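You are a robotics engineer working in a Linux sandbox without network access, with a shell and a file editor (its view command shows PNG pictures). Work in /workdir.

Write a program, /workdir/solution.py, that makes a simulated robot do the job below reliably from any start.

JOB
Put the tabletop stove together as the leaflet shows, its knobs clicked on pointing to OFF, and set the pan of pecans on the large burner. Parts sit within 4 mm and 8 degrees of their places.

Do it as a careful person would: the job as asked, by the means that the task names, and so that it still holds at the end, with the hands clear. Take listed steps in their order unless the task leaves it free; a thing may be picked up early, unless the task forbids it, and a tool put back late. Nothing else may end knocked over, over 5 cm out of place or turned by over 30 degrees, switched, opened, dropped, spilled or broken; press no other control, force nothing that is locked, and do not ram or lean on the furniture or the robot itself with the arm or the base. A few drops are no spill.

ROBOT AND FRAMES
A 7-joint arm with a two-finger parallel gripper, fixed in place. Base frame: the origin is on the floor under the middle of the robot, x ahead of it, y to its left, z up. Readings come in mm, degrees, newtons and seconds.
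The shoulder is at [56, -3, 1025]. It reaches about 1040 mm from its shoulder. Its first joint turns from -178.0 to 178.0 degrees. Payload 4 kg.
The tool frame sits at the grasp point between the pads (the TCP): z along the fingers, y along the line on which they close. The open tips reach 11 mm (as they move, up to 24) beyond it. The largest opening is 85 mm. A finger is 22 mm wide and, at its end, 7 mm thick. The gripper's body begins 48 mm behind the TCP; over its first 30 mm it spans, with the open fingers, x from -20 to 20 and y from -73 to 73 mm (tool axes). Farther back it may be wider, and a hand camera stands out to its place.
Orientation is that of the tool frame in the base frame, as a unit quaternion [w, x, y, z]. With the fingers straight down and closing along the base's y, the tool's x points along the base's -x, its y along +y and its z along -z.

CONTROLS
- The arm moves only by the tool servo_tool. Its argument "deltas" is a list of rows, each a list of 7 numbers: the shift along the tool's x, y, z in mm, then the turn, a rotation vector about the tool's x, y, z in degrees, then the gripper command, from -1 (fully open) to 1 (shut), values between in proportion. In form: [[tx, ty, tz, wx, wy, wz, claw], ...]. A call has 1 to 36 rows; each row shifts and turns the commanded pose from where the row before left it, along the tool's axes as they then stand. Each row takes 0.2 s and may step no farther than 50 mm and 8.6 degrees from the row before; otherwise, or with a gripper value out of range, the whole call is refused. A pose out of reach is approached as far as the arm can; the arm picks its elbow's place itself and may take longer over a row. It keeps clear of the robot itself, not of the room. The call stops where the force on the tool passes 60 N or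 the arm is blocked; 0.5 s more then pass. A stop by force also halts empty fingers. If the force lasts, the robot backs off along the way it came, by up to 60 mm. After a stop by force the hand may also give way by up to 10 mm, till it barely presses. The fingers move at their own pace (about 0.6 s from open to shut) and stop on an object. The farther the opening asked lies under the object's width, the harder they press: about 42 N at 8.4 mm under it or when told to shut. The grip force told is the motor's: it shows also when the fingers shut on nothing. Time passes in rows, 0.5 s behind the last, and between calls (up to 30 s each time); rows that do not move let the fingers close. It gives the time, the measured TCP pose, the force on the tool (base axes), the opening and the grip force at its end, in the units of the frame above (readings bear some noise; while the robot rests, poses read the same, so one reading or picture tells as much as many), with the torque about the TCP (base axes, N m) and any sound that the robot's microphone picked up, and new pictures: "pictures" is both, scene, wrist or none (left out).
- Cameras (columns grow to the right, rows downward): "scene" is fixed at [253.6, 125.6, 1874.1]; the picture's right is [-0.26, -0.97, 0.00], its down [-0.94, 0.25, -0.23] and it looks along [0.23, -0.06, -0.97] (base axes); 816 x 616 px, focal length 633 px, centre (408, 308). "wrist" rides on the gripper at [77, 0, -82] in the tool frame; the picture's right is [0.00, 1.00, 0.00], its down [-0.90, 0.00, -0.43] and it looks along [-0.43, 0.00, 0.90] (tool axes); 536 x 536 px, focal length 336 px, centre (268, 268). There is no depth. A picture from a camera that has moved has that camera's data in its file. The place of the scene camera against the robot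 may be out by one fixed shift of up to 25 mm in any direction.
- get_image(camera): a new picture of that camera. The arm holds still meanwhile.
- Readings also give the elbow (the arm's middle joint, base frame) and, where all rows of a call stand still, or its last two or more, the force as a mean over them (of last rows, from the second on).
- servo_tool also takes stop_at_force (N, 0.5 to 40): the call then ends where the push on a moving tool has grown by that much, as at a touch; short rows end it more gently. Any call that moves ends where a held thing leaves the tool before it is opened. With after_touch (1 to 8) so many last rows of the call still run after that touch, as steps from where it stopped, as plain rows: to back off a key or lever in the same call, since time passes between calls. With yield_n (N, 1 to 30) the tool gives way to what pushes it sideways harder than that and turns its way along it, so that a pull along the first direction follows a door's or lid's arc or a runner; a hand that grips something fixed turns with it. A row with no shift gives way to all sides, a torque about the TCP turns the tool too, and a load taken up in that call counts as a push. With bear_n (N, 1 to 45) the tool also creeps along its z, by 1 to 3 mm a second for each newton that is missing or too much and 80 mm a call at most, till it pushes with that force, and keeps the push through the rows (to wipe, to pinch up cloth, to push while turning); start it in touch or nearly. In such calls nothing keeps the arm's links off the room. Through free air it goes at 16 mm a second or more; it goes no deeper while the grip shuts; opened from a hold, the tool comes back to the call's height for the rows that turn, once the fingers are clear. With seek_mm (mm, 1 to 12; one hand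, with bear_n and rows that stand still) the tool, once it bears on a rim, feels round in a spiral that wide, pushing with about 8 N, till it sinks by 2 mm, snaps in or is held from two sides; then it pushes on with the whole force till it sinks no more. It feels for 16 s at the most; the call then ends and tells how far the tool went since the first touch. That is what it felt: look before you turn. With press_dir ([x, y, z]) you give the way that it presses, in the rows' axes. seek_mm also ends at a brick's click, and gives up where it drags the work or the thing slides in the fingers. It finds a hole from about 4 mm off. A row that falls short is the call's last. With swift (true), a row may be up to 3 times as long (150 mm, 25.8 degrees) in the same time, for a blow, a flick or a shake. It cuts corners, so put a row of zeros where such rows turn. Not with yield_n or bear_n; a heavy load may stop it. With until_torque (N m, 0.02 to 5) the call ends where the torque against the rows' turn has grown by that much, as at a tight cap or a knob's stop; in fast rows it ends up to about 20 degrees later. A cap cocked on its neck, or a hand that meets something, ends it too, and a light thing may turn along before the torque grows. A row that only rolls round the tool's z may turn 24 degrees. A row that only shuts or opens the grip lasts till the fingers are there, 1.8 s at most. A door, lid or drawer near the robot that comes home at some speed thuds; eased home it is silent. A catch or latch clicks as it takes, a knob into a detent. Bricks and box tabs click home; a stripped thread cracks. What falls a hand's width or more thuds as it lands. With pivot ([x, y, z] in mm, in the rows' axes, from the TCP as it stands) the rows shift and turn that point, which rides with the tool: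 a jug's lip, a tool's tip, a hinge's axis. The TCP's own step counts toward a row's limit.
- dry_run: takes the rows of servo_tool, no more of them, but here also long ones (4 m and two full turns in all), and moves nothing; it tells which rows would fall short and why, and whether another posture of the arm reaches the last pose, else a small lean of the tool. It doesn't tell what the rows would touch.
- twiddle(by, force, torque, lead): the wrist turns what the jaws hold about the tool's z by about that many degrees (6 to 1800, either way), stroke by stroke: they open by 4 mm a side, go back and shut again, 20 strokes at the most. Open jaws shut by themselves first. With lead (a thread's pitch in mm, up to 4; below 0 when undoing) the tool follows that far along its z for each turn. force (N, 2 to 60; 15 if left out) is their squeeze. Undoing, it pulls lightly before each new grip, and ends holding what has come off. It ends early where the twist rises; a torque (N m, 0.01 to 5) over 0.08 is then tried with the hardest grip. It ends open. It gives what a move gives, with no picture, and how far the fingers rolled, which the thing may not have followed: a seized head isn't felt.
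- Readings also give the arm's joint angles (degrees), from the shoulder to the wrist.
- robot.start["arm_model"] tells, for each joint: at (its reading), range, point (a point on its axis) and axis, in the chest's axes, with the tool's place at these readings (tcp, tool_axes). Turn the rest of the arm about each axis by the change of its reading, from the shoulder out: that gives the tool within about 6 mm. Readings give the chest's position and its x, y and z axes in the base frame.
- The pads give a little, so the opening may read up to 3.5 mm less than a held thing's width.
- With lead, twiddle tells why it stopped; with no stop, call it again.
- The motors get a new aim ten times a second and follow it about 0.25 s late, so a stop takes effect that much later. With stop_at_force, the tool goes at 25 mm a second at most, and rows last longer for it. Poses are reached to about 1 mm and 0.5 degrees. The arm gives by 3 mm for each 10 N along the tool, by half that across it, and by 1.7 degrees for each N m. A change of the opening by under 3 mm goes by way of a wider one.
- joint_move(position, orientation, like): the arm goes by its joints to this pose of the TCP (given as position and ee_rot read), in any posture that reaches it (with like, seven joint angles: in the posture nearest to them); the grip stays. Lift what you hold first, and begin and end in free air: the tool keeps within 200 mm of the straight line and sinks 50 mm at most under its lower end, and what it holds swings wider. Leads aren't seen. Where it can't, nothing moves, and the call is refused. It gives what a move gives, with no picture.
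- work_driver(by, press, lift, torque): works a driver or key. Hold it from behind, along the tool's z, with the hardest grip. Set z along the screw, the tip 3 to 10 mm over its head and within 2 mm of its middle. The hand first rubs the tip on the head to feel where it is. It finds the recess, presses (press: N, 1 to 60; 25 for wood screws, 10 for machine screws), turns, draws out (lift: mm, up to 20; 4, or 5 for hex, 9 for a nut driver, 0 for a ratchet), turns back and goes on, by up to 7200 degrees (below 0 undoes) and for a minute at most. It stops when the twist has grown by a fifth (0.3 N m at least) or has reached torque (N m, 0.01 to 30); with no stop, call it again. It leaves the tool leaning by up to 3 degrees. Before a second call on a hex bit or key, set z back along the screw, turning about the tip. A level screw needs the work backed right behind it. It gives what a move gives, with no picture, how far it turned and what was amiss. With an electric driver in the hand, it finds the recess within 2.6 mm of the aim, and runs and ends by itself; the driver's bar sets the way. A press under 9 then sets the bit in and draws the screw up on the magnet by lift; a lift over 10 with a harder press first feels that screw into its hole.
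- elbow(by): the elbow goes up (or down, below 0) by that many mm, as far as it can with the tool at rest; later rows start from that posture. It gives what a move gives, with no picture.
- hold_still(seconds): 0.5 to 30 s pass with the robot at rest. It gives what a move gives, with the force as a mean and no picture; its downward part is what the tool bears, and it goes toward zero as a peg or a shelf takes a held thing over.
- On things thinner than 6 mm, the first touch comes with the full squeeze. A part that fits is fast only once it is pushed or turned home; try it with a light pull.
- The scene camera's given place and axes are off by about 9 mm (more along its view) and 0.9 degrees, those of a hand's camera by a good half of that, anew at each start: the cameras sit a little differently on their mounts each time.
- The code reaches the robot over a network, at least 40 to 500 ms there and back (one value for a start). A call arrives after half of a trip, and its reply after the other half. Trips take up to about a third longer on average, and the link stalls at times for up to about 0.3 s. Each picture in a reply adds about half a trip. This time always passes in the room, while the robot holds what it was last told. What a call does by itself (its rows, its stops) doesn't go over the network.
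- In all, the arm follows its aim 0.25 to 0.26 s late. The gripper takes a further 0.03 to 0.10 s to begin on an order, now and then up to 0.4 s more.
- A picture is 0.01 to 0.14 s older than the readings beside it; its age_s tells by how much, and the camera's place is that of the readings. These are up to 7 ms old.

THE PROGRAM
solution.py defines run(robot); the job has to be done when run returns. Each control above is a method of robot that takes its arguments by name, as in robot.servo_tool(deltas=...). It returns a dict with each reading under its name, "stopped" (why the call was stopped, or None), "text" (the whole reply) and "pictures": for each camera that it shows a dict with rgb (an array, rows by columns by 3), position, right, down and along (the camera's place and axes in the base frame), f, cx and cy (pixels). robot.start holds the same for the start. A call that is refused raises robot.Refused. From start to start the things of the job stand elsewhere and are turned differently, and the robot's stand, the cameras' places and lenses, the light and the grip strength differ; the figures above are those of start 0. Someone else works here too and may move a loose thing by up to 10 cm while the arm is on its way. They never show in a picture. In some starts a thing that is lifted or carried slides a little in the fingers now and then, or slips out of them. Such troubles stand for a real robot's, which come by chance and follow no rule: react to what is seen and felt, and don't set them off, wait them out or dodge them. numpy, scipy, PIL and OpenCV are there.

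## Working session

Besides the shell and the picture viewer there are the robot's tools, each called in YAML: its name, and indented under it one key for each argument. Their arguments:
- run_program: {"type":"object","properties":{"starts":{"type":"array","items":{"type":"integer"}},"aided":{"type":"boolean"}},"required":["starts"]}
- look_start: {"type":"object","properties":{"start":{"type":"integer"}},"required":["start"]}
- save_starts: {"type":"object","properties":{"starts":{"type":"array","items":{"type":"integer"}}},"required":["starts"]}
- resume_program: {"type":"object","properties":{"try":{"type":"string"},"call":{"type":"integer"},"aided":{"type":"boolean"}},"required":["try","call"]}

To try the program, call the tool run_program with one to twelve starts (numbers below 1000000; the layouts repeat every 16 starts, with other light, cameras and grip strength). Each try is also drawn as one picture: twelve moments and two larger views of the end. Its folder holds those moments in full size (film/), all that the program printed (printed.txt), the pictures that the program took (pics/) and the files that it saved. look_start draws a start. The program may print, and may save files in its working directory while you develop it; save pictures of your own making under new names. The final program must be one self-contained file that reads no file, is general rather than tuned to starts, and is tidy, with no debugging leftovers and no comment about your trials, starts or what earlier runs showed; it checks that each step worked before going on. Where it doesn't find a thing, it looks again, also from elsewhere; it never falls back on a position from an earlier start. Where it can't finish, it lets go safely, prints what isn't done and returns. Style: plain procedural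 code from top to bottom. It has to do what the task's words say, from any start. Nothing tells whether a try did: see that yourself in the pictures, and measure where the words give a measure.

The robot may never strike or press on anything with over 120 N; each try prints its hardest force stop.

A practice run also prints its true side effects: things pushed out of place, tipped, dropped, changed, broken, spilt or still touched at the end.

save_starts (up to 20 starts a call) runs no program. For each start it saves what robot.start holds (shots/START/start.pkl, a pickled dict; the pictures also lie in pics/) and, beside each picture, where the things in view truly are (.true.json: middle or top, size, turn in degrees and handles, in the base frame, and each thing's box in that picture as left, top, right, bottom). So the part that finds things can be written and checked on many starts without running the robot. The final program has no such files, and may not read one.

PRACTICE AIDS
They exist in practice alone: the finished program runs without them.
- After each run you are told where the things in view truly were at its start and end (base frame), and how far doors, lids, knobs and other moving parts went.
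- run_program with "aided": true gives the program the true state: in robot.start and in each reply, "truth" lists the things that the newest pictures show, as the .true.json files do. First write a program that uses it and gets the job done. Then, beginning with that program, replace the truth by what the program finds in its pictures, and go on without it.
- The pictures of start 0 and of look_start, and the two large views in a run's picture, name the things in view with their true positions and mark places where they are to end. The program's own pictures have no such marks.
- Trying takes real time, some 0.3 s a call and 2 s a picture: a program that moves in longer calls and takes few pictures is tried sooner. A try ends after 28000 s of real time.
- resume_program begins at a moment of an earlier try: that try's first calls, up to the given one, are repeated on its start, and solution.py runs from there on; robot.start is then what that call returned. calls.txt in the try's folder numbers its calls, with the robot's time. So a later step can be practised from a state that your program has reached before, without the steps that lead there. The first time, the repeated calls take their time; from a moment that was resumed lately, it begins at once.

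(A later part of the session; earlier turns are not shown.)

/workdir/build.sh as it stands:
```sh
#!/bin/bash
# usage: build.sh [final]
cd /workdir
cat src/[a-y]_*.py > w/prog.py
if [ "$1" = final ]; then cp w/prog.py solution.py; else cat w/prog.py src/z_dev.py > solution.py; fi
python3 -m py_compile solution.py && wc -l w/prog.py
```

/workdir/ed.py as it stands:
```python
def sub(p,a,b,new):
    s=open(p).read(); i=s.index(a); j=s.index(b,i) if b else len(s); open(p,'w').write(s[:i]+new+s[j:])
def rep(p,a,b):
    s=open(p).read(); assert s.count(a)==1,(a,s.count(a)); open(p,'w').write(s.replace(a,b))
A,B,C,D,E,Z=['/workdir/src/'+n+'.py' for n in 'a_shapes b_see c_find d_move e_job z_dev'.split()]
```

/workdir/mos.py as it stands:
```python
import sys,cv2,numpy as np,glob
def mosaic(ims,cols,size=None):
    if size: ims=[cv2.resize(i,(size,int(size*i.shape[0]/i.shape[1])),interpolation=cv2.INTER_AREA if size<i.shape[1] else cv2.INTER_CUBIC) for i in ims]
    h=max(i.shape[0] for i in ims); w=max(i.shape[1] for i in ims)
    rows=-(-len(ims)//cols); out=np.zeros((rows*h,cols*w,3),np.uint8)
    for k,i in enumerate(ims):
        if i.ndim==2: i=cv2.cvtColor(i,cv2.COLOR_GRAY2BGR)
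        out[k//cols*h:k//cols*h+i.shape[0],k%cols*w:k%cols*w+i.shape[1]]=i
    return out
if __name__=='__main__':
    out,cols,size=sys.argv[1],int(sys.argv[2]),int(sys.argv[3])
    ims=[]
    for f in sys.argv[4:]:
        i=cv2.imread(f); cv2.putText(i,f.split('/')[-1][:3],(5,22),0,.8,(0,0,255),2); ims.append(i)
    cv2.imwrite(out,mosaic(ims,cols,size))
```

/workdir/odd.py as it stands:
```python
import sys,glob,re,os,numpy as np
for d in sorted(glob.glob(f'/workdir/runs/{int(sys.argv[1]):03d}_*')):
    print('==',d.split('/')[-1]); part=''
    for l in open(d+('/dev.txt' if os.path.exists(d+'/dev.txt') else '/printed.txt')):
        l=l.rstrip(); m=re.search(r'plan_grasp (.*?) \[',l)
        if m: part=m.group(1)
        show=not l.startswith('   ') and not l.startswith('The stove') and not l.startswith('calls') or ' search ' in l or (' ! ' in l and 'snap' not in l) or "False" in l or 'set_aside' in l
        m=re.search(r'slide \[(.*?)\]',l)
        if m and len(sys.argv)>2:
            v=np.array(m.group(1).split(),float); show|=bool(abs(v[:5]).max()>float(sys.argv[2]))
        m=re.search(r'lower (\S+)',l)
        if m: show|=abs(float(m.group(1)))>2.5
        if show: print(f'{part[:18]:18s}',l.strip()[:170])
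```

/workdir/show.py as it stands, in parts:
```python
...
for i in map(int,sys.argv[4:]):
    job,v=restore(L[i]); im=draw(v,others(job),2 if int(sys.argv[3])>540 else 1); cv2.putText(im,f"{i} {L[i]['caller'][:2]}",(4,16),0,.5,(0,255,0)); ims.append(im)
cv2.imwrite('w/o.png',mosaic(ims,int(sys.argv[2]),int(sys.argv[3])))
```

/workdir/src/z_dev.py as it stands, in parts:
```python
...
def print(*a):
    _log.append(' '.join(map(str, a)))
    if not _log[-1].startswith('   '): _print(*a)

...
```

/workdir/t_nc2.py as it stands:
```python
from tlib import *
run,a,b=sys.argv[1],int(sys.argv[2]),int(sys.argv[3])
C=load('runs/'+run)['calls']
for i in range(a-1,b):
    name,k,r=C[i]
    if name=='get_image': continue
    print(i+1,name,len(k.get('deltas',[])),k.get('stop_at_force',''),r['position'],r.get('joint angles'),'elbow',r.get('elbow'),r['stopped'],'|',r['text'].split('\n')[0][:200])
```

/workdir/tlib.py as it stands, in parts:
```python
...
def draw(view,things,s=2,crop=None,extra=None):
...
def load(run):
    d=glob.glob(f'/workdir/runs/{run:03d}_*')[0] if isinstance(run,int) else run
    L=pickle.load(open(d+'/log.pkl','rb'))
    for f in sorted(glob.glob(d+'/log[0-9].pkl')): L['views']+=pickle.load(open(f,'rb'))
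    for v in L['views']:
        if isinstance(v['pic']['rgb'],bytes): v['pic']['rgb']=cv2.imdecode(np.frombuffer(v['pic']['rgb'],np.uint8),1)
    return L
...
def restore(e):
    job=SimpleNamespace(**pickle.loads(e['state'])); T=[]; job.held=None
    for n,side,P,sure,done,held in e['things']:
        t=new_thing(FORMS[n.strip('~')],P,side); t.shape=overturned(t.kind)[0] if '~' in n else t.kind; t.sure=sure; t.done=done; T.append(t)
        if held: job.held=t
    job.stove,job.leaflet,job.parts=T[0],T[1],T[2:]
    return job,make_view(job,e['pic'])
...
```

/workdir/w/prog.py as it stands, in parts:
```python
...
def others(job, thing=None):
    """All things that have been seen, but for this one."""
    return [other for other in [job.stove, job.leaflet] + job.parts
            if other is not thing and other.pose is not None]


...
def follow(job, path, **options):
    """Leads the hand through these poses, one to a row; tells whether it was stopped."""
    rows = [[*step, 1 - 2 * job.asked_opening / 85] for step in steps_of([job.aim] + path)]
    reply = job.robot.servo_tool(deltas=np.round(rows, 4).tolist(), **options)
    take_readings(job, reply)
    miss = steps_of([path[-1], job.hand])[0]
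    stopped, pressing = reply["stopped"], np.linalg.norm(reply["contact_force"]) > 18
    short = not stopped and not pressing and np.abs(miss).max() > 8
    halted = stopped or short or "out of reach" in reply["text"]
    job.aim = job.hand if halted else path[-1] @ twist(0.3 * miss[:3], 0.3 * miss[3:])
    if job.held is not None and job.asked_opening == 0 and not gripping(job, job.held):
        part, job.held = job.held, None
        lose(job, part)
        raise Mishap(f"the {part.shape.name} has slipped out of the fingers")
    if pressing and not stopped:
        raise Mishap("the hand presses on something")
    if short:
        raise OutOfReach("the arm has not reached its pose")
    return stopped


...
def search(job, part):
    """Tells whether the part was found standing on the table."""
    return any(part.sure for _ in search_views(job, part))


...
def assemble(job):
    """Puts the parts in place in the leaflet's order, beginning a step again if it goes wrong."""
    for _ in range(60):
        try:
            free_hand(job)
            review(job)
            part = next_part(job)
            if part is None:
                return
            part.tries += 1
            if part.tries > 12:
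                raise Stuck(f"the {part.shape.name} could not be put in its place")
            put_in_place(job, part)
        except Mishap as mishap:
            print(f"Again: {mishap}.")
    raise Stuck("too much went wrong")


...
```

View /workdir/runs/028_start244/film.png

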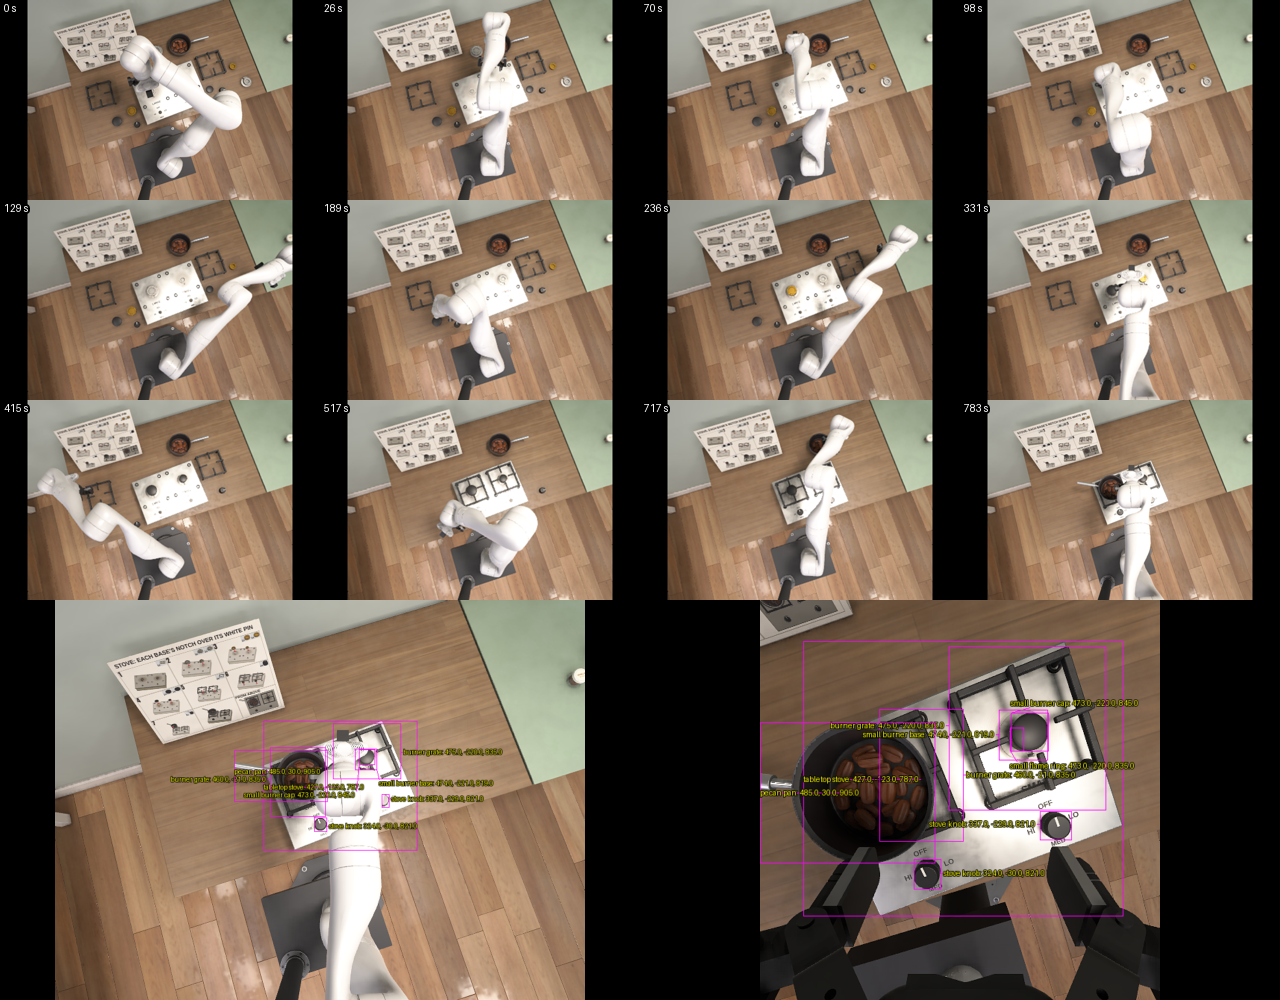

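```bash
cd /workdir && grep -B3 -A12 'met something' runs/028_start242/dev.txt | cut -c1-200; python3 t_nc2.py 028_start242 26 36 | cut -c1-260; python3 - <<'E'
from tlib import *
ims=[]
for run,idx in (('028_start241',(42,43,45,48)),('028_start242',(13,14,15,16))):
    L=load('runs/'+run)['views']
    for i in idx:
        job,v=restore(L[i]); im=draw(v,others(job),1); cv2.putText(im,f"{i} {L[i]['caller'][:2]}",(4,16),0,.5,(0,255,0)); ims.append(im)
cv2.imwrite('w/o.png',mosaic(ims,4,440))
C=load('runs/028_start242')['calls']
for i in range(28,34): print(i+1,C[i][0],C[i][2].get('contact_force'),C[i][2].get('stopped'))
E
```

```text
   [26 t=101 v12] stove_near sc 0.83 [420.8  22.6 807. ] h172.7 l0.0
   [26 t=101 v12] review [421.5  22.6 807. ] h172.8 l0.0 [0, 0, 0, 0, 0, 0, 0, 0, 0, 0, 0]
   [28 t=106 v13] plan_grasp large burner base [362.5 309.8 741. ] h172.7 l0.0 pick [77.  0.  0.] room 17 strain 2 | place [-44.2  -0.   -0. ] room 10 strain 1
Again: the fingers met something on the way to the large burner base.
   [35 t=129 v15] stove_near sc 0.84 [421.2  22.8 807. ] h172.7 l0.0
   [35 t=129 v15] review [421.5  22.6 807. ] h172.8 l0.0 [0, 0, 0, 0, 0, 0, 0, 0, 0, 0, 0]
   [43 t=158 v19] best_lie large burner base spot [304.1 294.2 754. ] -> [304.2 294.5 740.8] h0.0 l0.4 sc 0.77 hits 496
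   [45 t=170 v20] plan_grasp large burner base [304.3 294.2 740.8] h173.1 l0.0 pick [92.8  0.  -0. ] room 16 strain 3 | place [-24.2  -0.   -0. ] room 20 strain 1
   [50 t=186 v22] stands_at True sc 0.71 large burner base
   [56 t=202 v23] measure_held True sc 0.79 slide [-1.3  0.9  0.7 -0.4  0.6  0.1] op 57.3
   [58 t=209 v23] lower -0.6 True off [-0.7 -0.1 -0.6 -0.1  0.2 -0.1] 
   [61 t=213 v24] sits_at True sc 0.86 [-0.7  0.  -1.   0.3  0.6  0. ] large burner base
   [63 t=218 v25] stove_near sc 0.83 [421.2  22.7 807. ] h172.7 l0.0
   [63 t=218 v25] stands_at True sc 0.77 large burner base
   [63 t=218 v25] review [421.5  22.6 807. ] h172.8 l0.0 [1, 0, 0, 0, 0, 0, 0, 0, 0, 0, 0]
   [65 t=223 v26] plan_grasp small burner base [ 404.1 -261.7  741. ] h177.8 l0.0 pick [-125.    0.   -0.] room 19 strain 4 | place [-8. -0.  0.] room 18 strain 0
27 servo_tool 21  [328.9, 276.6, 866.7] [33.2, 18.0, -15.4, 130.2, 20.6, 15.5, -20.8] elbow [170.6, 64.1, 1425.5] None | t: 106.5
29 servo_tool 17  [362.9, 309.7, 852.9] [16.2, 38.9, -44.8, 104.2, 34.6, 51.4, 45.5] elbow [311.8, 66.6, 1353.3] None | t: 113.1
31 servo_tool 11 5 [362.8, 310.6, 797.1] [19.7, 44.0, -39.7, 107.0, 39.8, 43.8, 41.1] elbow [336.6, 92.2, 1332.1] None | t: 117.6
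32 servo_tool 10 5 [361.8, 310.6, 776.9] [21.1, 45.9, -37.6, 107.7, 41.8, 41.1, 39.4] elbow [339.8, 101.1, 1319.8] stopped in row 10: the force on the tool changed by as much as was asked; the commanded pose now lies on the row's line, as far along as the tool
33 servo_tool 13  [362.2, 310.3, 911.4] [13.9, 33.7, -48.3, 99.8, 28.8, 59.5, 50.1] elbow [286.2, 47.8, 1378.4] None | t: 123.5
34 servo_tool 25  [405.3, 19.6, 1066.6] [-36.7, -7.8, -33.5, 111.2, -7.4, 57.8, 9.3] elbow [5.9, 33.0, 1443.2] None | t: 129.2
36 servo_tool 19  [329.7, 277.3, 1005.8] [-4.2, 4.7, -52.5, 114.6, 6.1, 44.6, -5.7] elbow [89.5, -12.0, 1444.4] None | t: 134.6
29 servo_tool [0.4, -0.6, 0.1] None
30 get_image None None
31 servo_tool [1.1, 0.7, 0.5] None
32 servo_tool [0.8, -0.4, 1.8] stopped in row 10: the force on the tool changed by as much as was asked; the commanded pose now lies on the row's line, as far along as the tool got
33 servo_tool [0.1, 0.1, -0.1] None
34 servo_tool [0.1, 0.2, 0.5] None
```

View /workdir/w/o.png

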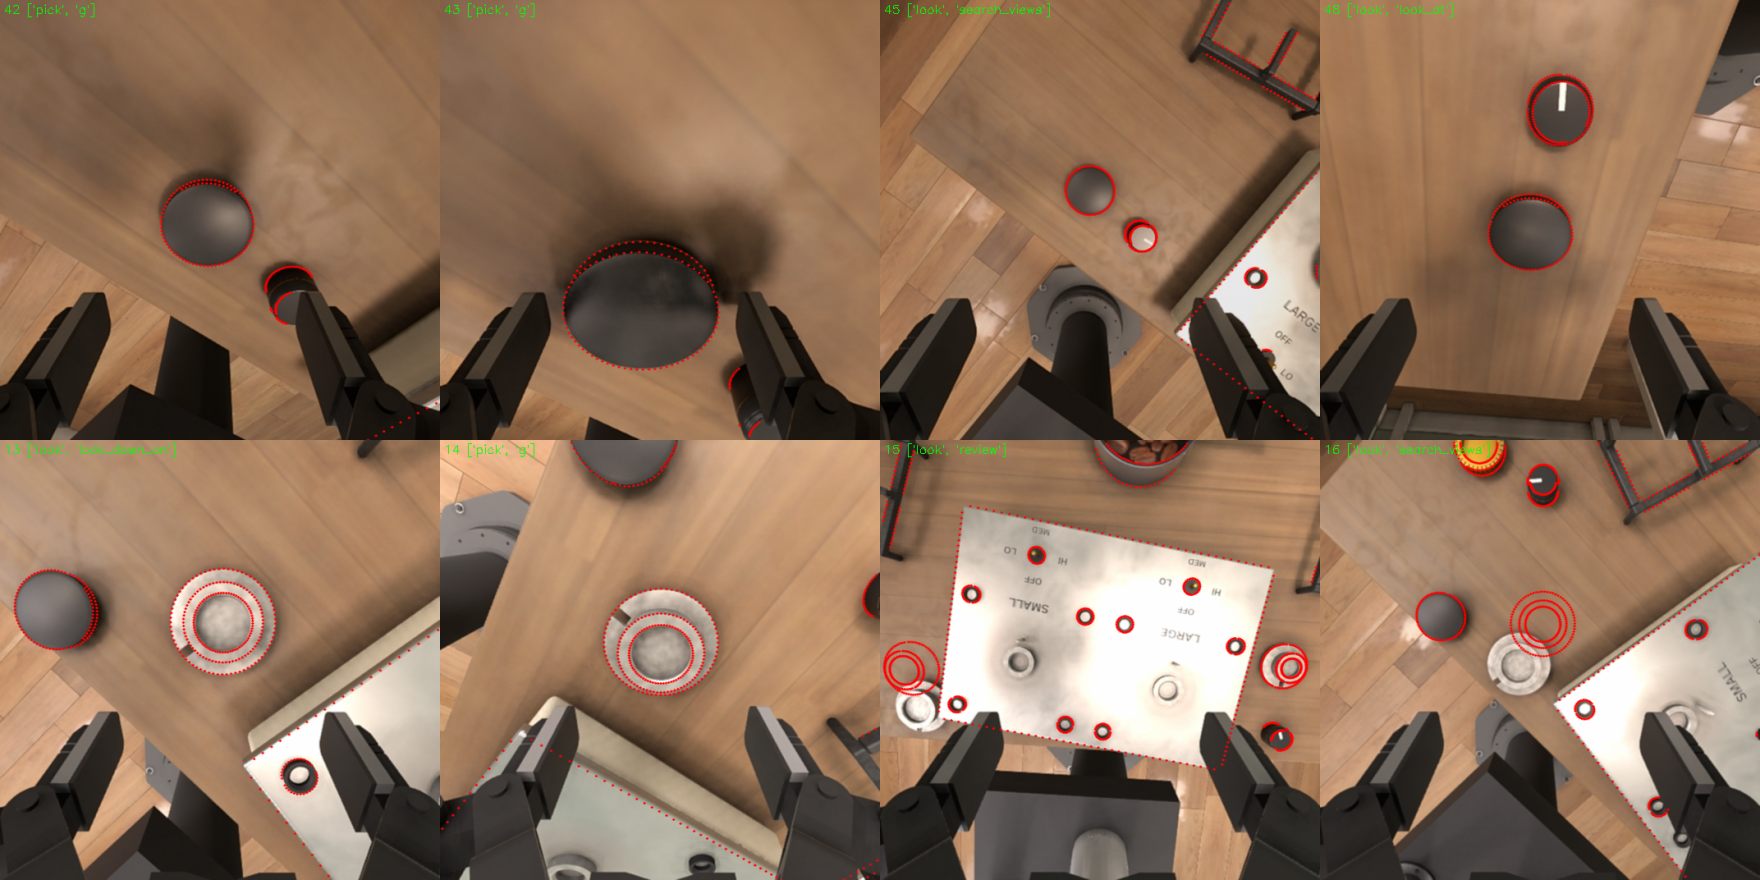

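run_program:
  starts: [248,249,250,251,252,253,254,255,256,258,260,266]

```text
start 248: the program ran to its end; ended at 773 s after 317 calls; force stops 0; side effects: none; picture: runs/029_start248/film.png
truly, at the start (base frame, mm): tabletop stove middle [430.0, 75.0, 787.0], turned -90.0 degrees; large burner base middle [408.0, 412.0, 753.0], turned -2.0 degrees; large flame ring middle [408.0, 528.0, 749.0], turned 17.0 degrees; large burner cap middle [289.0, 475.0, 747.0], turned -171.0 degrees; burner grate middle [555.0, 448.0, 769.0], turned -7.0 degrees; small burner base middle [429.0, -202.0, 753.0], turned -31.0 degrees; small flame ring middle [300.0, -204.0, 749.0], turned 25.0 degrees; small burner cap middle [423.0, -444.0, 747.0], turned 99.0 degrees; burner grate middle [618.0, -362.0, 769.0], turned -102.0 degrees; pecan pan middle [732.0, -25.0, 781.0], turned -13.0 degrees; stove knob middle [298.0, 319.0, 752.0], turned 61.0 degrees; stove knob middle [527.0, -194.0, 752.0], turned 69.0 degrees; stove leaflet middle [827.0, 340.0, 873.0], turned -89.0 degrees
truly, at the end (base frame, mm): tabletop stove middle [430.0, 75.0, 787.0], turned -90.0 degrees; burner grate middle [470.0, 175.0, 835.0], turned 0.0 degrees; small burner base middle [471.0, -25.0, 819.0], turned -89.0 degrees; small flame ring middle [471.0, -26.0, 835.0], turned 71.0 degrees; small burner cap middle [471.0, -25.0, 845.0], turned 144.0 degrees; burner grate middle [471.0, -26.0, 835.0], turned -90.0 degrees; pecan pan middle [499.0, 225.0, 905.0], turned 58.0 degrees; stove knob middle [333.0, 175.0, 821.0], turned -89.0 degrees; stove knob middle [333.0, -25.0, 821.0], turned -89.0 degrees
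Again: the large burner cap has slipped out of the fingers.
Again: the large burner cap has slipped out of the fingers.
Again: the large burner cap has slipped out of the fingers.
Again: the grate has slipped out of the fingers.
The stove is together and the pan stands on the large burner.
calls 317 views 107 sim time 772.5 cpu 108

start 249: the program ran to its end; ended at 850 s after 319 calls; force stops 0; side effects: none; picture: runs/029_start249/film.png
truly, at the start (base frame, mm): tabletop stove middle [427.0, -82.0, 787.0], turned -87.0 degrees; large burner base middle [434.0, 218.0, 753.0], turned -87.0 degrees; large flame ring middle [456.0, 364.0, 749.0], turned -180.0 degrees; large burner cap middle [368.0, 323.0, 747.0], turned 155.0 degrees; burner grate middle [612.0, 353.0, 769.0], turned -159.0 degrees; small burner base middle [447.0, -365.0, 753.0], turned 170.0 degrees; small flame ring middle [452.0, -489.0, 749.0], turned 157.0 degrees; small burner cap middle [289.0, -427.0, 747.0], turned 31.0 degrees; burner grate middle [631.0, -443.0, 769.0], turned -107.0 degrees; pecan pan middle [703.0, -148.0, 781.0], turned -98.0 degrees; stove knob middle [286.0, 255.0, 752.0], turned 96.0 degrees; stove knob middle [285.0, -550.0, 752.0], turned 60.0 degrees
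truly, at the end (base frame, mm): tabletop stove middle [427.0, -82.0, 787.0], turned -87.0 degrees; burner grate middle [463.0, 20.0, 835.0], turned -178.0 degrees; small burner base middle [471.0, -179.0, 819.0], turned -87.0 degrees; small flame ring middle [470.0, -179.0, 835.0], turned 165.0 degrees; small burner cap middle [470.0, -180.0, 845.0], turned 63.0 degrees; burner grate middle [472.0, -180.0, 835.0], turned 2.0 degrees; pecan pan middle [490.0, 71.0, 905.0], turned 62.0 degrees; stove knob middle [325.0, 14.0, 821.0], turned -87.0 degrees; stove knob middle [334.0, -186.0, 821.0], turned -88.0 degrees
Again: the large burner base is not between the fingers.
Again: the large flame ring has slipped out of the fingers.
Again: the small flame ring has slipped out of the fingers.
Again: the small flame ring has slipped out of the fingers.
The stove is together and the pan stands on the large burner.
calls 319 views 107 sim time 849.6 cpu 128

start 250: the program ran to its end; ended at 594 s after 232 calls; force stops 0; side effects: none; picture: runs/029_start250/film.png
truly, at the start (base frame, mm): tabletop stove middle [439.0, -18.0, 787.0], turned -89.0 degrees; large burner base middle [402.0, 256.0, 753.0], turned -99.0 degrees; large flame ring middle [402.0, 373.0, 749.0], turned 70.0 degrees; large burner cap middle [318.0, 401.0, 747.0], turned 90.0 degrees; burner grate middle [569.0, 328.0, 769.0], turned 24.0 degrees; small burner base middle [323.0, -319.0, 753.0], turned -96.0 degrees; small flame ring middle [448.0, -495.0, 749.0], turned -23.0 degrees; small burner cap middle [424.0, -414.0, 747.0], turned 5.0 degrees; burner grate middle [557.0, -364.0, 769.0], turned -89.0 degrees; pecan pan middle [753.0, -105.0, 781.0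], turned 52.0 degrees; stove knob middle [308.0, 239.0, 752.0], turned -113.0 degrees; stove knob middle [413.0, -269.0, 752.0], turned -151.0 degrees
truly, at the end (base frame, mm): tabletop stove middle [439.0, -18.0, 787.0], turned -89.0 degrees; large burner base middle [477.0, 82.0, 819.0], turned -89.0 degrees; burner grate middle [478.0, 82.0, 835.0], turned 1.0 degrees; small burner base middle [481.0, -118.0, 819.0], turned -89.0 degrees; small flame ring middle [480.0, -117.0, 835.0], turned 53.0 degrees; small burner cap middle [480.0, -118.0, 845.0], turned 5.0 degrees; burner grate middle [480.0, -117.0, 835.0], turned -89.0 degrees; pecan pan middle [506.0, 133.0, 905.0], turned 60.0 degrees; stove knob middle [340.0, 81.0, 821.0], turned -88.0 degrees; stove knob middle [343.0, -119.0, 821.0], turned -89.0 degrees
The stove is together and the pan stands on the large burner.
calls 232 views 75 sim time 593.8 cpu 73

start 251: the program ran to its end; ended at 549 s after 227 calls; force stops 0; side effects: none; picture: runs/029_start251/film.png
truly, at the start (base frame, mm): tabletop stove middle [425.0, -17.0, 787.0], turned -89.0 degrees; large burner base middle [413.0, 278.0, 753.0], turned -116.0 degrees; large flame ring middle [382.0, 417.0, 749.0], turned -26.0 degrees; large burner cap middle [286.0, 391.0, 747.0], turned 176.0 degrees; burner grate middle [591.0, 407.0, 769.0], turned 67.0 degrees; small burner base middle [346.0, -335.0, 753.0], turned 97.0 degrees; small flame ring middle [476.0, -447.0, 749.0], turned -46.0 degrees; small burner cap middle [522.0, -298.0, 747.0], turned -116.0 degrees; burner grate middle [686.0, -388.0, 769.0], turned -83.0 degrees; pecan pan middle [704.0, -137.0, 781.0], turned -69.0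 degrees; stove knob middle [305.0, 271.0, 752.0], turned -113.0 degrees; stove knob middle [367.0, -454.0, 752.0], turned -54.0 degrees
truly, at the end (base frame, mm): tabletop stove middle [425.0, -17.0, 787.0], turned -89.0 degrees; large burner base middle [463.0, 83.0, 819.0], turned -89.0 degrees; burner grate middle [463.0, 85.0, 835.0], turned 1.0 degrees; small burner base middle [467.0, -116.0, 819.0], turned -88.0 degrees; small flame ring middle [467.0, -116.0, 835.0], turned -15.0 degrees; small burner cap middle [467.0, -116.0, 845.0], turned -84.0 degrees; burner grate middle [468.0, -115.0, 835.0], turned -89.0 degrees; pecan pan middle [492.0, 134.0, 905.0], turned 61.0 degrees; stove knob middle [326.0, 81.0, 821.0], turned -89.0 degrees; stove knob middle [330.0, -119.0, 821.0], turned -88.0 degrees
The stove is together and the pan stands on the large burner.
calls 227 views 75 sim time 548.7 cpu 70

start 252: the program ran to its end; ended at 706 s after 259 calls; force stops 0; side effects: none; picture: runs/029_start252/film.png
truly, at the start (base frame, mm): tabletop stove middle [416.0, -65.0, 787.0], turned -90.0 degrees; large burner base middle [411.0, 226.0, 753.0], turned -98.0 degrees; large flame ring middle [397.0, 362.0, 749.0], turned 15.0 degrees; large burner cap middle [288.0, 322.0, 747.0], turned 163.0 degrees; burner grate middle [567.0, 305.0, 769.0], turned -174.0 degrees; small burner base middle [408.0, -384.0, 753.0], turned -3.0 degrees; small flame ring middle [380.0, -472.0, 749.0], turned -96.0 degrees; small burner cap middle [332.0, -551.0, 747.0], turned -163.0 degrees; burner grate middle [577.0, -465.0, 769.0], turned 40.0 degrees; pecan pan middle [675.0, -168.0, 781.0], turned 88.0 degrees; stove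 knob middle [271.0, 191.0, 752.0], turned 83.0 degrees; stove knob middle [300.0, -373.0, 752.0], turned -76.0 degrees
truly, at the end (base frame, mm): tabletop stove middle [416.0, -65.0, 787.0], turned -90.0 degrees; burner grate middle [456.0, 35.0, 835.0], turned -180.0 degrees; small burner base middle [457.0, -165.0, 819.0], turned -90.0 degrees; small flame ring middle [457.0, -165.0, 835.0], turned -46.0 degrees; small burner cap middle [457.0, -165.0, 845.0], turned -117.0 degrees; burner grate middle [456.0, -164.0, 835.0], turned 90.0 degrees; pecan pan middle [485.0, 85.0, 905.0], turned 59.0 degrees; stove knob middle [318.0, 34.0, 821.0], turned -89.0 degrees; stove knob middle [320.0, -166.0, 821.0], turned -89.0 degrees
Again: the small flame ring has slipped out of the fingers.
Again: the grate is not between the fingers.
The stove is together and the pan stands on the large burner.
calls 259 views 88 sim time 705.0 cpu 91

start 253: the program ran to its end; ended at 544 s after 229 calls; force stops 0; side effects: none; picture: runs/029_start253/film.png
truly, at the start (base frame, mm): tabletop stove middle [580.0, -25.0, 787.0], turned -90.0 degrees; large burner base middle [558.0, 278.0, 753.0], turned -95.0 degrees; large flame ring middle [573.0, 378.0, 749.0], turned -10.0 degrees; large burner cap middle [453.0, 273.0, 747.0], turned -97.0 degrees; burner grate middle [714.0, 297.0, 769.0], turned -82.0 degrees; small burner base middle [596.0, -326.0, 753.0], turned -131.0 degrees; small flame ring middle [552.0, -423.0, 749.0], turned 13.0 degrees; small burner cap middle [451.0, -338.0, 747.0], turned -38.0 degrees; burner grate middle [795.0, -364.0, 769.0], turned 167.0 degrees; pecan pan middle [898.0, -146.0, 781.0], turned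 -18.0 degrees; stove knob middle [486.0, 379.0, 752.0], turned -166.0 degrees; stove knob middle [470.0, -267.0, 752.0], turned -77.0 degrees
truly, at the end (base frame, mm): tabletop stove middle [580.0, -25.0, 787.0], turned -90.0 degrees; burner grate middle [621.0, 75.0, 835.0], turned 180.0 degrees; small burner base middle [621.0, -126.0, 819.0], turned -90.0 degrees; small flame ring middle [621.0, -126.0, 835.0], turned 43.0 degrees; small burner cap middle [621.0, -127.0, 845.0], turned 7.0 degrees; burner grate middle [620.0, -126.0, 835.0], turned 90.0 degrees; pecan pan middle [648.0, 124.0, 905.0], turned 61.0 degrees; stove knob middle [483.0, 75.0, 821.0], turned -90.0 degrees; stove knob middle [483.0, -125.0, 821.0], turned -90.0 degrees
The stove is together and the pan stands on the large burner.
calls 229 views 75 sim time 544.2 cpu 75

start 254: the program ran to its end; ended at 582 s after 230 calls; force stops 0; side effects: none; picture: runs/029_start254/film.png
truly, at the start (base frame, mm): tabletop stove middle [480.0, 25.0, 787.0], turned -90.0 degrees; large burner base middle [438.0, 302.0, 753.0], turned -85.0 degrees; large flame ring middle [461.0, 507.0, 749.0], turned -14.0 degrees; large burner cap middle [327.0, 482.0, 747.0], turned 160.0 degrees; burner grate middle [639.0, 383.0, 769.0], turned 163.0 degrees; small burner base middle [511.0, -267.0, 753.0], turned -177.0 degrees; small flame ring middle [425.0, -414.0, 749.0], turned -3.0 degrees; small burner cap middle [542.0, -463.0, 747.0], turned -100.0 degrees; burner grate middle [675.0, -302.0, 769.0], turned 19.0 degrees; pecan pan middle [743.0, -55.0, 781.0], turned -89.0 degrees; stove knob middle [460.0, 428.0, 752.0], turned -116.0 degrees; stove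 knob middle [357.0, -426.0, 752.0], turned 15.0 degrees; stove leaflet middle [854.0, 328.0, 873.0], turned -89.0 degrees
truly, at the end (base frame, mm): tabletop stove middle [480.0, 25.0, 787.0], turned -90.0 degrees; burner grate middle [520.0, 125.0, 835.0], turned 180.0 degrees; small burner base middle [520.0, -76.0, 819.0], turned -90.0 degrees; small flame ring middle [520.0, -75.0, 835.0], turned 27.0 degrees; small burner cap middle [520.0, -76.0, 845.0], turned -71.0 degrees; burner grate middle [521.0, -75.0, 835.0], turned 0.0 degrees; pecan pan middle [550.0, 173.0, 905.0], turned 60.0 degrees; stove knob middle [383.0, 125.0, 821.0], turned -90.0 degrees; stove knob middle [383.0, -75.0, 821.0], turned -90.0 degrees
The stove is together and the pan stands on the large burner.
calls 230 views 76 sim time 581.3 cpu 72

start 255: the program ran to its end; ended at 582 s after 230 calls; force stops 0; side effects: none; picture: runs/029_start255/film.png
truly, at the start (base frame, mm): tabletop stove middle [425.0, -68.0, 787.0], turned -91.0 degrees; large burner base middle [404.0, 206.0, 753.0], turned -95.0 degrees; large flame ring middle [440.0, 361.0, 749.0], turned 86.0 degrees; large burner cap middle [356.0, 317.0, 747.0], turned 100.0 degrees; burner grate middle [598.0, 309.0, 769.0], turned 45.0 degrees; small burner base middle [314.0, -445.0, 753.0], turned -180.0 degrees; small flame ring middle [520.0, -482.0, 749.0], turned 29.0 degrees; small burner cap middle [431.0, -431.0, 747.0], turned -164.0 degrees; burner grate middle [677.0, -437.0, 769.0], turned 92.0 degrees; pecan pan middle [724.0, -217.0, 781.0], turned 5.0 degrees; stove knob middle [285.0, 208.0, 752.0], turned -71.0 degrees; stove knob middle [530.0, -333.0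, 752.0], turned -29.0 degrees
truly, at the end (base frame, mm): tabletop stove middle [425.0, -68.0, 787.0], turned -91.0 degrees; burner grate middle [468.0, 31.0, 835.0], turned -1.0 degrees; small burner base middle [463.0, -169.0, 819.0], turned -91.0 degrees; small flame ring middle [462.0, -169.0, 835.0], turned 58.0 degrees; small burner cap middle [462.0, -169.0, 845.0], turned -136.0 degrees; burner grate middle [463.0, -168.0, 835.0], turned 89.0 degrees; pecan pan middle [498.0, 80.0, 905.0], turned 59.0 degrees; stove knob middle [331.0, 35.0, 821.0], turned -92.0 degrees; stove knob middle [326.0, -165.0, 821.0], turned -90.0 degrees
The stove is together and the pan stands on the large burner.
calls 230 views 75 sim time 581.7 cpu 69

start 256: the program ran to its end; ended at 611 s after 235 calls; force stops 0; side effects: none; picture: runs/029_start256/film.png
truly, at the start (base frame, mm): tabletop stove middle [514.0, -40.0, 787.0], turned -89.0 degrees; large burner base middle [515.0, 293.0, 753.0], turned 166.0 degrees; large flame ring middle [430.0, 454.0, 749.0], turned -32.0 degrees; large burner cap middle [409.0, 253.0, 747.0], turned -94.0 degrees; burner grate middle [673.0, 329.0, 769.0], turned 9.0 degrees; small burner base middle [527.0, -433.0, 753.0], turned -100.0 degrees; small flame ring middle [389.0, -386.0, 749.0], turned 99.0 degrees; small burner cap middle [625.0, -354.0, 747.0], turned -83.0 degrees; burner grate middle [793.0, -379.0, 769.0], turned -55.0 degrees; pecan pan middle [794.0, -107.0, 781.0], turned 93.0 degrees; stove knob middle [514.0, 430.0, 752.0], turned 18.0 degrees; stove knob middle [472.0, -350.0, 752.0], turned 89.0 degrees
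truly, at the end (base frame, mm): tabletop stove middle [514.0, -40.0, 787.0], turned -89.0 degrees; burner grate middle [553.0, 60.0, 835.0], turned -89.0 degrees; small burner base middle [556.0, -140.0, 819.0], turned -90.0 degrees; small flame ring middle [556.0, -140.0, 835.0], turned 145.0 degrees; small burner cap middle [556.0, -140.0, 845.0], turned -67.0 degrees; burner grate middle [555.0, -140.0, 835.0], turned -90.0 degrees; pecan pan middle [579.0, 112.0, 905.0], turned 62.0 degrees; stove knob middle [416.0, 58.0, 821.0], turned -90.0 degrees; stove knob middle [418.0, -142.0, 821.0], turned -90.0 degrees
The stove is together and the pan stands on the large burner.
calls 235 views 77 sim time 610.6 cpu 73

start 258: the program ran to its end; ended at 615 s after 229 calls; force stops 0; side effects: none; picture: runs/029_start258/film.png
truly, at the start (base frame, mm): tabletop stove middle [422.0, 22.0, 787.0], turned 83.0 degrees; large burner base middle [363.0, 309.0, 753.0], turned -97.0 degrees; large flame ring middle [456.0, 510.0, 749.0], turned -139.0 degrees; large burner cap middle [277.0, 407.0, 747.0], turned 100.0 degrees; burner grate middle [620.0, 378.0, 769.0], turned -16.0 degrees; small burner base middle [405.0, -263.0, 753.0], turned -92.0 degrees; small flame ring middle [355.0, -446.0, 749.0], turned -98.0 degrees; small burner cap middle [424.0, -360.0, 747.0], turned -85.0 degrees; burner grate middle [582.0, -355.0, 769.0], turned -8.0 degrees; pecan pan middle [708.0, -74.0, 781.0], turned -97.0 degrees; stove knob middle [479.0, 427.0, 752.0], turned 48.0 degrees; stove knob middle [292.0, -267.0, 752.0], turned -68.0 degrees
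truly, at the end (base frame, mm): tabletop stove middle [422.0, 22.0, 787.0], turned 83.0 degrees; burner grate middle [395.0, 127.0, 835.0], turned -7.0 degrees; small burner base middle [395.0, 126.0, 819.0], turned 82.0 degrees; small flame ring middle [396.0, 126.0, 835.0], turned -31.0 degrees; small burner cap middle [396.0, 127.0, 845.0], turned -18.0 degrees; burner grate middle [371.0, -72.0, 835.0], turned -7.0 degrees; pecan pan middle [336.0, -118.0, 905.0], turned -126.0 degrees; stove knob middle [531.0, 109.0, 821.0], turned 83.0 degrees; stove knob middle [505.0, -90.0, 821.0], turned 82.0 degrees
The stove is together and the pan stands on the large burner.
calls 229 views 75 sim time 614.3 cpu 73

start 260: the program ran to its end; ended at 738 s after 298 calls; force stops 0; side effects: none; picture: runs/029_start260/film.png
truly, at the start (base frame, mm): tabletop stove middle [427.0, -123.0, 787.0], turned -86.0 degrees; large burner base middle [723.0, -128.0, 753.0], turned 66.0 degrees; large flame ring middle [390.0, 139.0, 749.0], turned -113.0 degrees; large burner cap middle [355.0, 247.0, 747.0], turned -75.0 degrees; burner grate middle [543.0, 298.0, 769.0], turned -2.0 degrees; small burner base middle [349.0, -621.0, 753.0], turned 117.0 degrees; small flame ring middle [472.0, -573.0, 749.0], turned 20.0 degrees; small burner cap middle [373.0, -379.0, 747.0], turned 49.0 degrees; burner grate middle [522.0, -433.0, 769.0], turned -90.0 degrees; pecan pan middle [701.0, -339.0, 781.0], turned -95.0 degrees; stove knob middle [298.0, 131.0, 752.0], turned -105.0 degrees; stove knob middle [343.0, -454.0, 752.0], turned 173.0 degrees
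truly, at the end (base frame, mm): tabletop stove middle [427.0, -123.0, 787.0], turned -86.0 degrees; burner grate middle [461.0, -21.0, 835.0], turned 4.0 degrees; small burner base middle [474.0, -221.0, 819.0], turned -87.0 degrees; small flame ring middle [473.0, -220.0, 835.0], turned 84.0 degrees; small burner cap middle [474.0, -221.0, 845.0], turned 108.0 degrees; burner grate middle [474.0, -221.0, 835.0], turned 4.0 degrees; pecan pan middle [483.0, 31.0, 905.0], turned 67.0 degrees; stove knob middle [324.0, -30.0, 821.0], turned -86.0 degrees; stove knob middle [337.0, -229.0, 821.0], turned -86.0 degrees
Again: the large burner base has slipped out of the fingers.
Again: the small burner cap has slipped out of the fingers.
Again: the pan has slipped out of the fingers.
The stove is together and the pan stands on the large burner.
calls 298 views 98 sim time 738.0 cpu 106

start 266: the program ran to its end; ended at 570 s after 232 calls; force stops 0; side effects: none; picture: runs/029_start266/film.png
truly, at the start (base frame, mm): tabletop stove middle [439.0, -18.0, 787.0], turned -89.0 degrees; large burner base middle [402.0, 256.0, 753.0], turned -99.0 degrees; large flame ring middle [402.0, 373.0, 749.0], turned 70.0 degrees; large burner cap middle [318.0, 401.0, 747.0], turned 90.0 degrees; burner grate middle [569.0, 328.0, 769.0], turned 24.0 degrees; small burner base middle [323.0, -319.0, 753.0], turned -96.0 degrees; small flame ring middle [448.0, -495.0, 749.0], turned -23.0 degrees; small burner cap middle [424.0, -414.0, 747.0], turned 5.0 degrees; burner grate middle [557.0, -364.0, 769.0], turned -89.0 degrees; pecan pan middle [753.0, -105.0, 781.0], turned 52.0 degrees; stove knob middle [308.0, 239.0, 752.0], turned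 -113.0 degrees; stove knob middle [413.0, -269.0, 752.0], turned -151.0 degrees
truly, at the end (base frame, mm): tabletop stove middle [439.0, -18.0, 787.0], turned -89.0 degrees; burner grate middle [478.0, 82.0, 835.0], turned 1.0 degrees; small burner base middle [481.0, -118.0, 819.0], turned -90.0 degrees; small flame ring middle [482.0, -118.0, 835.0], turned 54.0 degrees; small burner cap middle [482.0, -117.0, 845.0], turned 5.0 degrees; burner grate middle [481.0, -118.0, 835.0], turned -89.0 degrees; pecan pan middle [504.0, 133.0, 905.0], turned 61.0 degrees; stove knob middle [340.0, 81.0, 821.0], turned -88.0 degrees; stove knob middle [343.0, -119.0, 821.0], turned -89.0 degrees
The stove is together and the pan stands on the large burner.
calls 232 views 75 sim time 569.8 cpu 72
```

```bash
cd /workdir && python3 odd.py 29 5 | cut -c1-170 | grep -v Again && python3 - <<'E'
from ed import *
rep(E,"        except Mishap as mishap:\n","        except (Mishap, job.robot.Refused) as mishap:\n")
E
./build.sh; python3 - <<'E'
import re,glob,numpy as np,collections
S=collections.defaultdict(list)
for f in glob.glob('/workdir/runs/02[89]_*/dev.txt'):
    for l in open(f):
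        m=re.search(r'\] (stands_at|sits_at|measure_held|stove_near|centre_pan) (True |False )?sc (\S+)(.*)',l)
        if m:
            name=re.sub(r'\[.*?\]|h\S+ l\S+|slide|op \S+','',m.group(4)).strip()
            S[m.group(1),(m.group(2) or '').strip(),name].append(float(m.group(3)))
for k in sorted(S): v=np.array(S[k]); print(k,len(v),np.sort(v)[:4],np.median(v))
E
```

```text
== 029_start248
large burner cap   [103 t=261] ! stopped in row 8: the held thing left the tool; the commanded pose is now the measured one None [286.4, 477.2, 842.7] 0.0 [-0.4, 0.6, 1.9
large burner cap   [125 t=322] ! stopped in row 11: the held thing left the tool; the commanded pose is now the measured one thud [374.7, 339.1, 895.2] 0.0 [3.3, -2.4, 0.
large burner cap   [146 t=378] ! stopped in row 8: the held thing left the tool; the commanded pose is now the measured one None [288.3, 447.2, 835.7] 0.0 [-0.4, 0.9, 2.3
grate              [205 t=521] ! stopped in row 9: the held thing left the tool; the commanded pose is now the measured one None [547.4, 396.1, 906.3] 0.1 [-1.0, -0.2, 1.
grate              [211 t=534 v73] search grate [553.4 453.6 740.4] h83.2 l0.0
== 029_start249
large burner base  [25 t=88 v11] stands_at False sc 0.06 large burner base
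large flame ring   [83 t=244] ! stopped in row 10: the held thing left the tool; the commanded pose is now the measured one None [457.6, 364.5, 864.9] 0.0 [0.3, 0.3, 0.2]
small flame ring   [124 t=350] ! stopped in row 14: the held thing left the tool; the commanded pose is now the measured one thud [465.9, -272.6, 893.5] 0.0 [-0.1, 0.3, 0
small flame ring   [146 t=421] ! None thud [445.8, -390.7, 848.8] 0.0 [-0.7, 0.8, -0.1]
small flame ring   [147 t=422] ! stopped in row 1: the held thing left the tool; the commanded pose is now the measured one None [445.8, -390.7, 848.8] 0.0 [0.9, 0.0, -0.
grate              [247 t=668 v85] measure_held True sc 0.86 slide [-0.1  2.  -5.9  2.5 -0.1 -0.2] op 48.9
grate              [251 t=674 v86] measure_held True sc 0.84 slide [-0.   1.9 -6.   2.5  0.  -0.1] op 48.9
== 029_start250
== 029_start251
== 029_start252
small flame ring   [84 t=246] ! stopped in row 11: the held thing left the tool; the commanded pose is now the measured one None [379.2, -473.4, 878.0] 0.1 [-0.6, 0.2, 0.
grate              [179 t=494 v61] stands_at False sc 0.06 grate
pan                [253 t=695 v84] lower 5.0 True off [-0.1  0.   5.  -0.7  0.2 -0.3]
== 029_start253
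== 029_start254
grate              [163 t=417 v54] measure_held True sc 0.86 slide [ 0.5  2.1 -8.1  3.5 -0.2 -0.1] op 49.2
grate              [167 t=424 v55] measure_held True sc 0.80 slide [ 0.4  2.5 -8.1  3.4 -0.2 -0.1] op 49.2
== 029_start255
== 029_start256
large burner cap   [106 t=294 v36] measure_held True sc 0.82 slide [ 1.2  0.3 -5.3  0.4 -0.5 -0.2] op 59.2
== 029_start258
== 029_start260
large burner base  [27 t=93] ! stopped in row 12: the held thing left the tool; the commanded pose is now the measured one None [722.0, -129.6, 885.8] 0.1 [-0.9, -0.6, 0.
small burner cap   [145 t=383] ! stopped in row 9: the held thing left the tool; the commanded pose is now the measured one None [372.3, -380.4, 856.4] 0.0 [0.9, -0.2, 0.
knob               [229 t=583 v76] measure_held True sc 0.68 slide [ -1.5   0.9   6.   -9.5 -12.   -3.3] op 37.8
pan                [274 t=681] ! stopped in row 10: the held thing left the tool; the commanded pose is now the measured one None [644.3, -310.5, 911.9] 0.1 [-0.2, -0.6, 
pan                [279 t=693 v91] search pan [ 701.9 -281.   740.1] h-98.4 l0.0
== 029_start266
1631 w/prog.py
('centre_pan', '', '') 20 [0.57 0.6  0.63 0.64] 0.745
('measure_held', 'True', '') 206 [0.56 0.6  0.6  0.63] 0.835
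('sits_at', 'True', 'grate') 40 [0.74 0.76 0.77 0.78] 0.85
('sits_at', 'True', 'knob') 40 [0.7  0.75 0.79 0.81] 0.88
('sits_at', 'True', 'large burner base') 20 [0.8  0.8  0.8  0.81] 0.835
('sits_at', 'True', 'large burner cap') 20 [0.73 0.75 0.81 0.83] 0.89
('sits_at', 'True', 'large flame ring') 20 [0.78 0.79 0.83 0.83] 0.875
('sits_at', 'True', 'pan') 20 [0.78 0.79 0.8  0.84] 0.86
('sits_at', 'True', 'small burner base') 20 [0.76 0.78 0.78 0.79] 0.8
('sits_at', 'True', 'small burner cap') 20 [0.8  0.8  0.81 0.81] 0.85
('sits_at', 'True', 'small flame ring') 20 [0.77 0.81 0.81 0.81] 0.85
('stands_at', 'False', 'grate') 1 [0.06] 0.06
('stands_at', 'False', 'knob') 1 [0.07] 0.07
('stands_at', 'False', 'large burner base') 1 [0.06] 0.06
('stands_at', 'False', 'large burner cap') 1 [0.43] 0.43
('stands_at', 'False', 'large flame ring') 1 [0.05] 0.05
('stands_at', 'False', 'small burner base') 1 [0.08] 0.08
('stands_at', 'True', 'grate') 204 [0.6  0.7  0.73 0.73] 0.85
('stands_at', 'True', 'knob') 141 [0.63 0.65 0.68 0.7 ] 0.88
('stands_at', 'True', 'large burner base') 63 [0.66 0.66 0.67 0.67] 0.75
('stands_at', 'True', 'large burner cap') 66 [0.51 0.53 0.54 0.55] 0.725
('stands_at', 'True', 'large flame ring') 62 [0.58 0.6  0.61 0.63] 0.78
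('stands_at', 'True', 'pan') 42 [0.62 0.67 0.67 0.68] 0.84
('stands_at', 'True', 'small burner base') 61 [0.69 0.7  0.71 0.71] 0.81
('stands_at', 'True', 'small burner cap') 63 [0.46 0.47 0.5  0.56] 0.74
('stands_at', 'True', 'small flame ring') 64 [0.64 0.68 0.75 0.77] 0.85
('stove_near', '', '') 343 [0.7  0.71 0.74 0.74] 0.9
```

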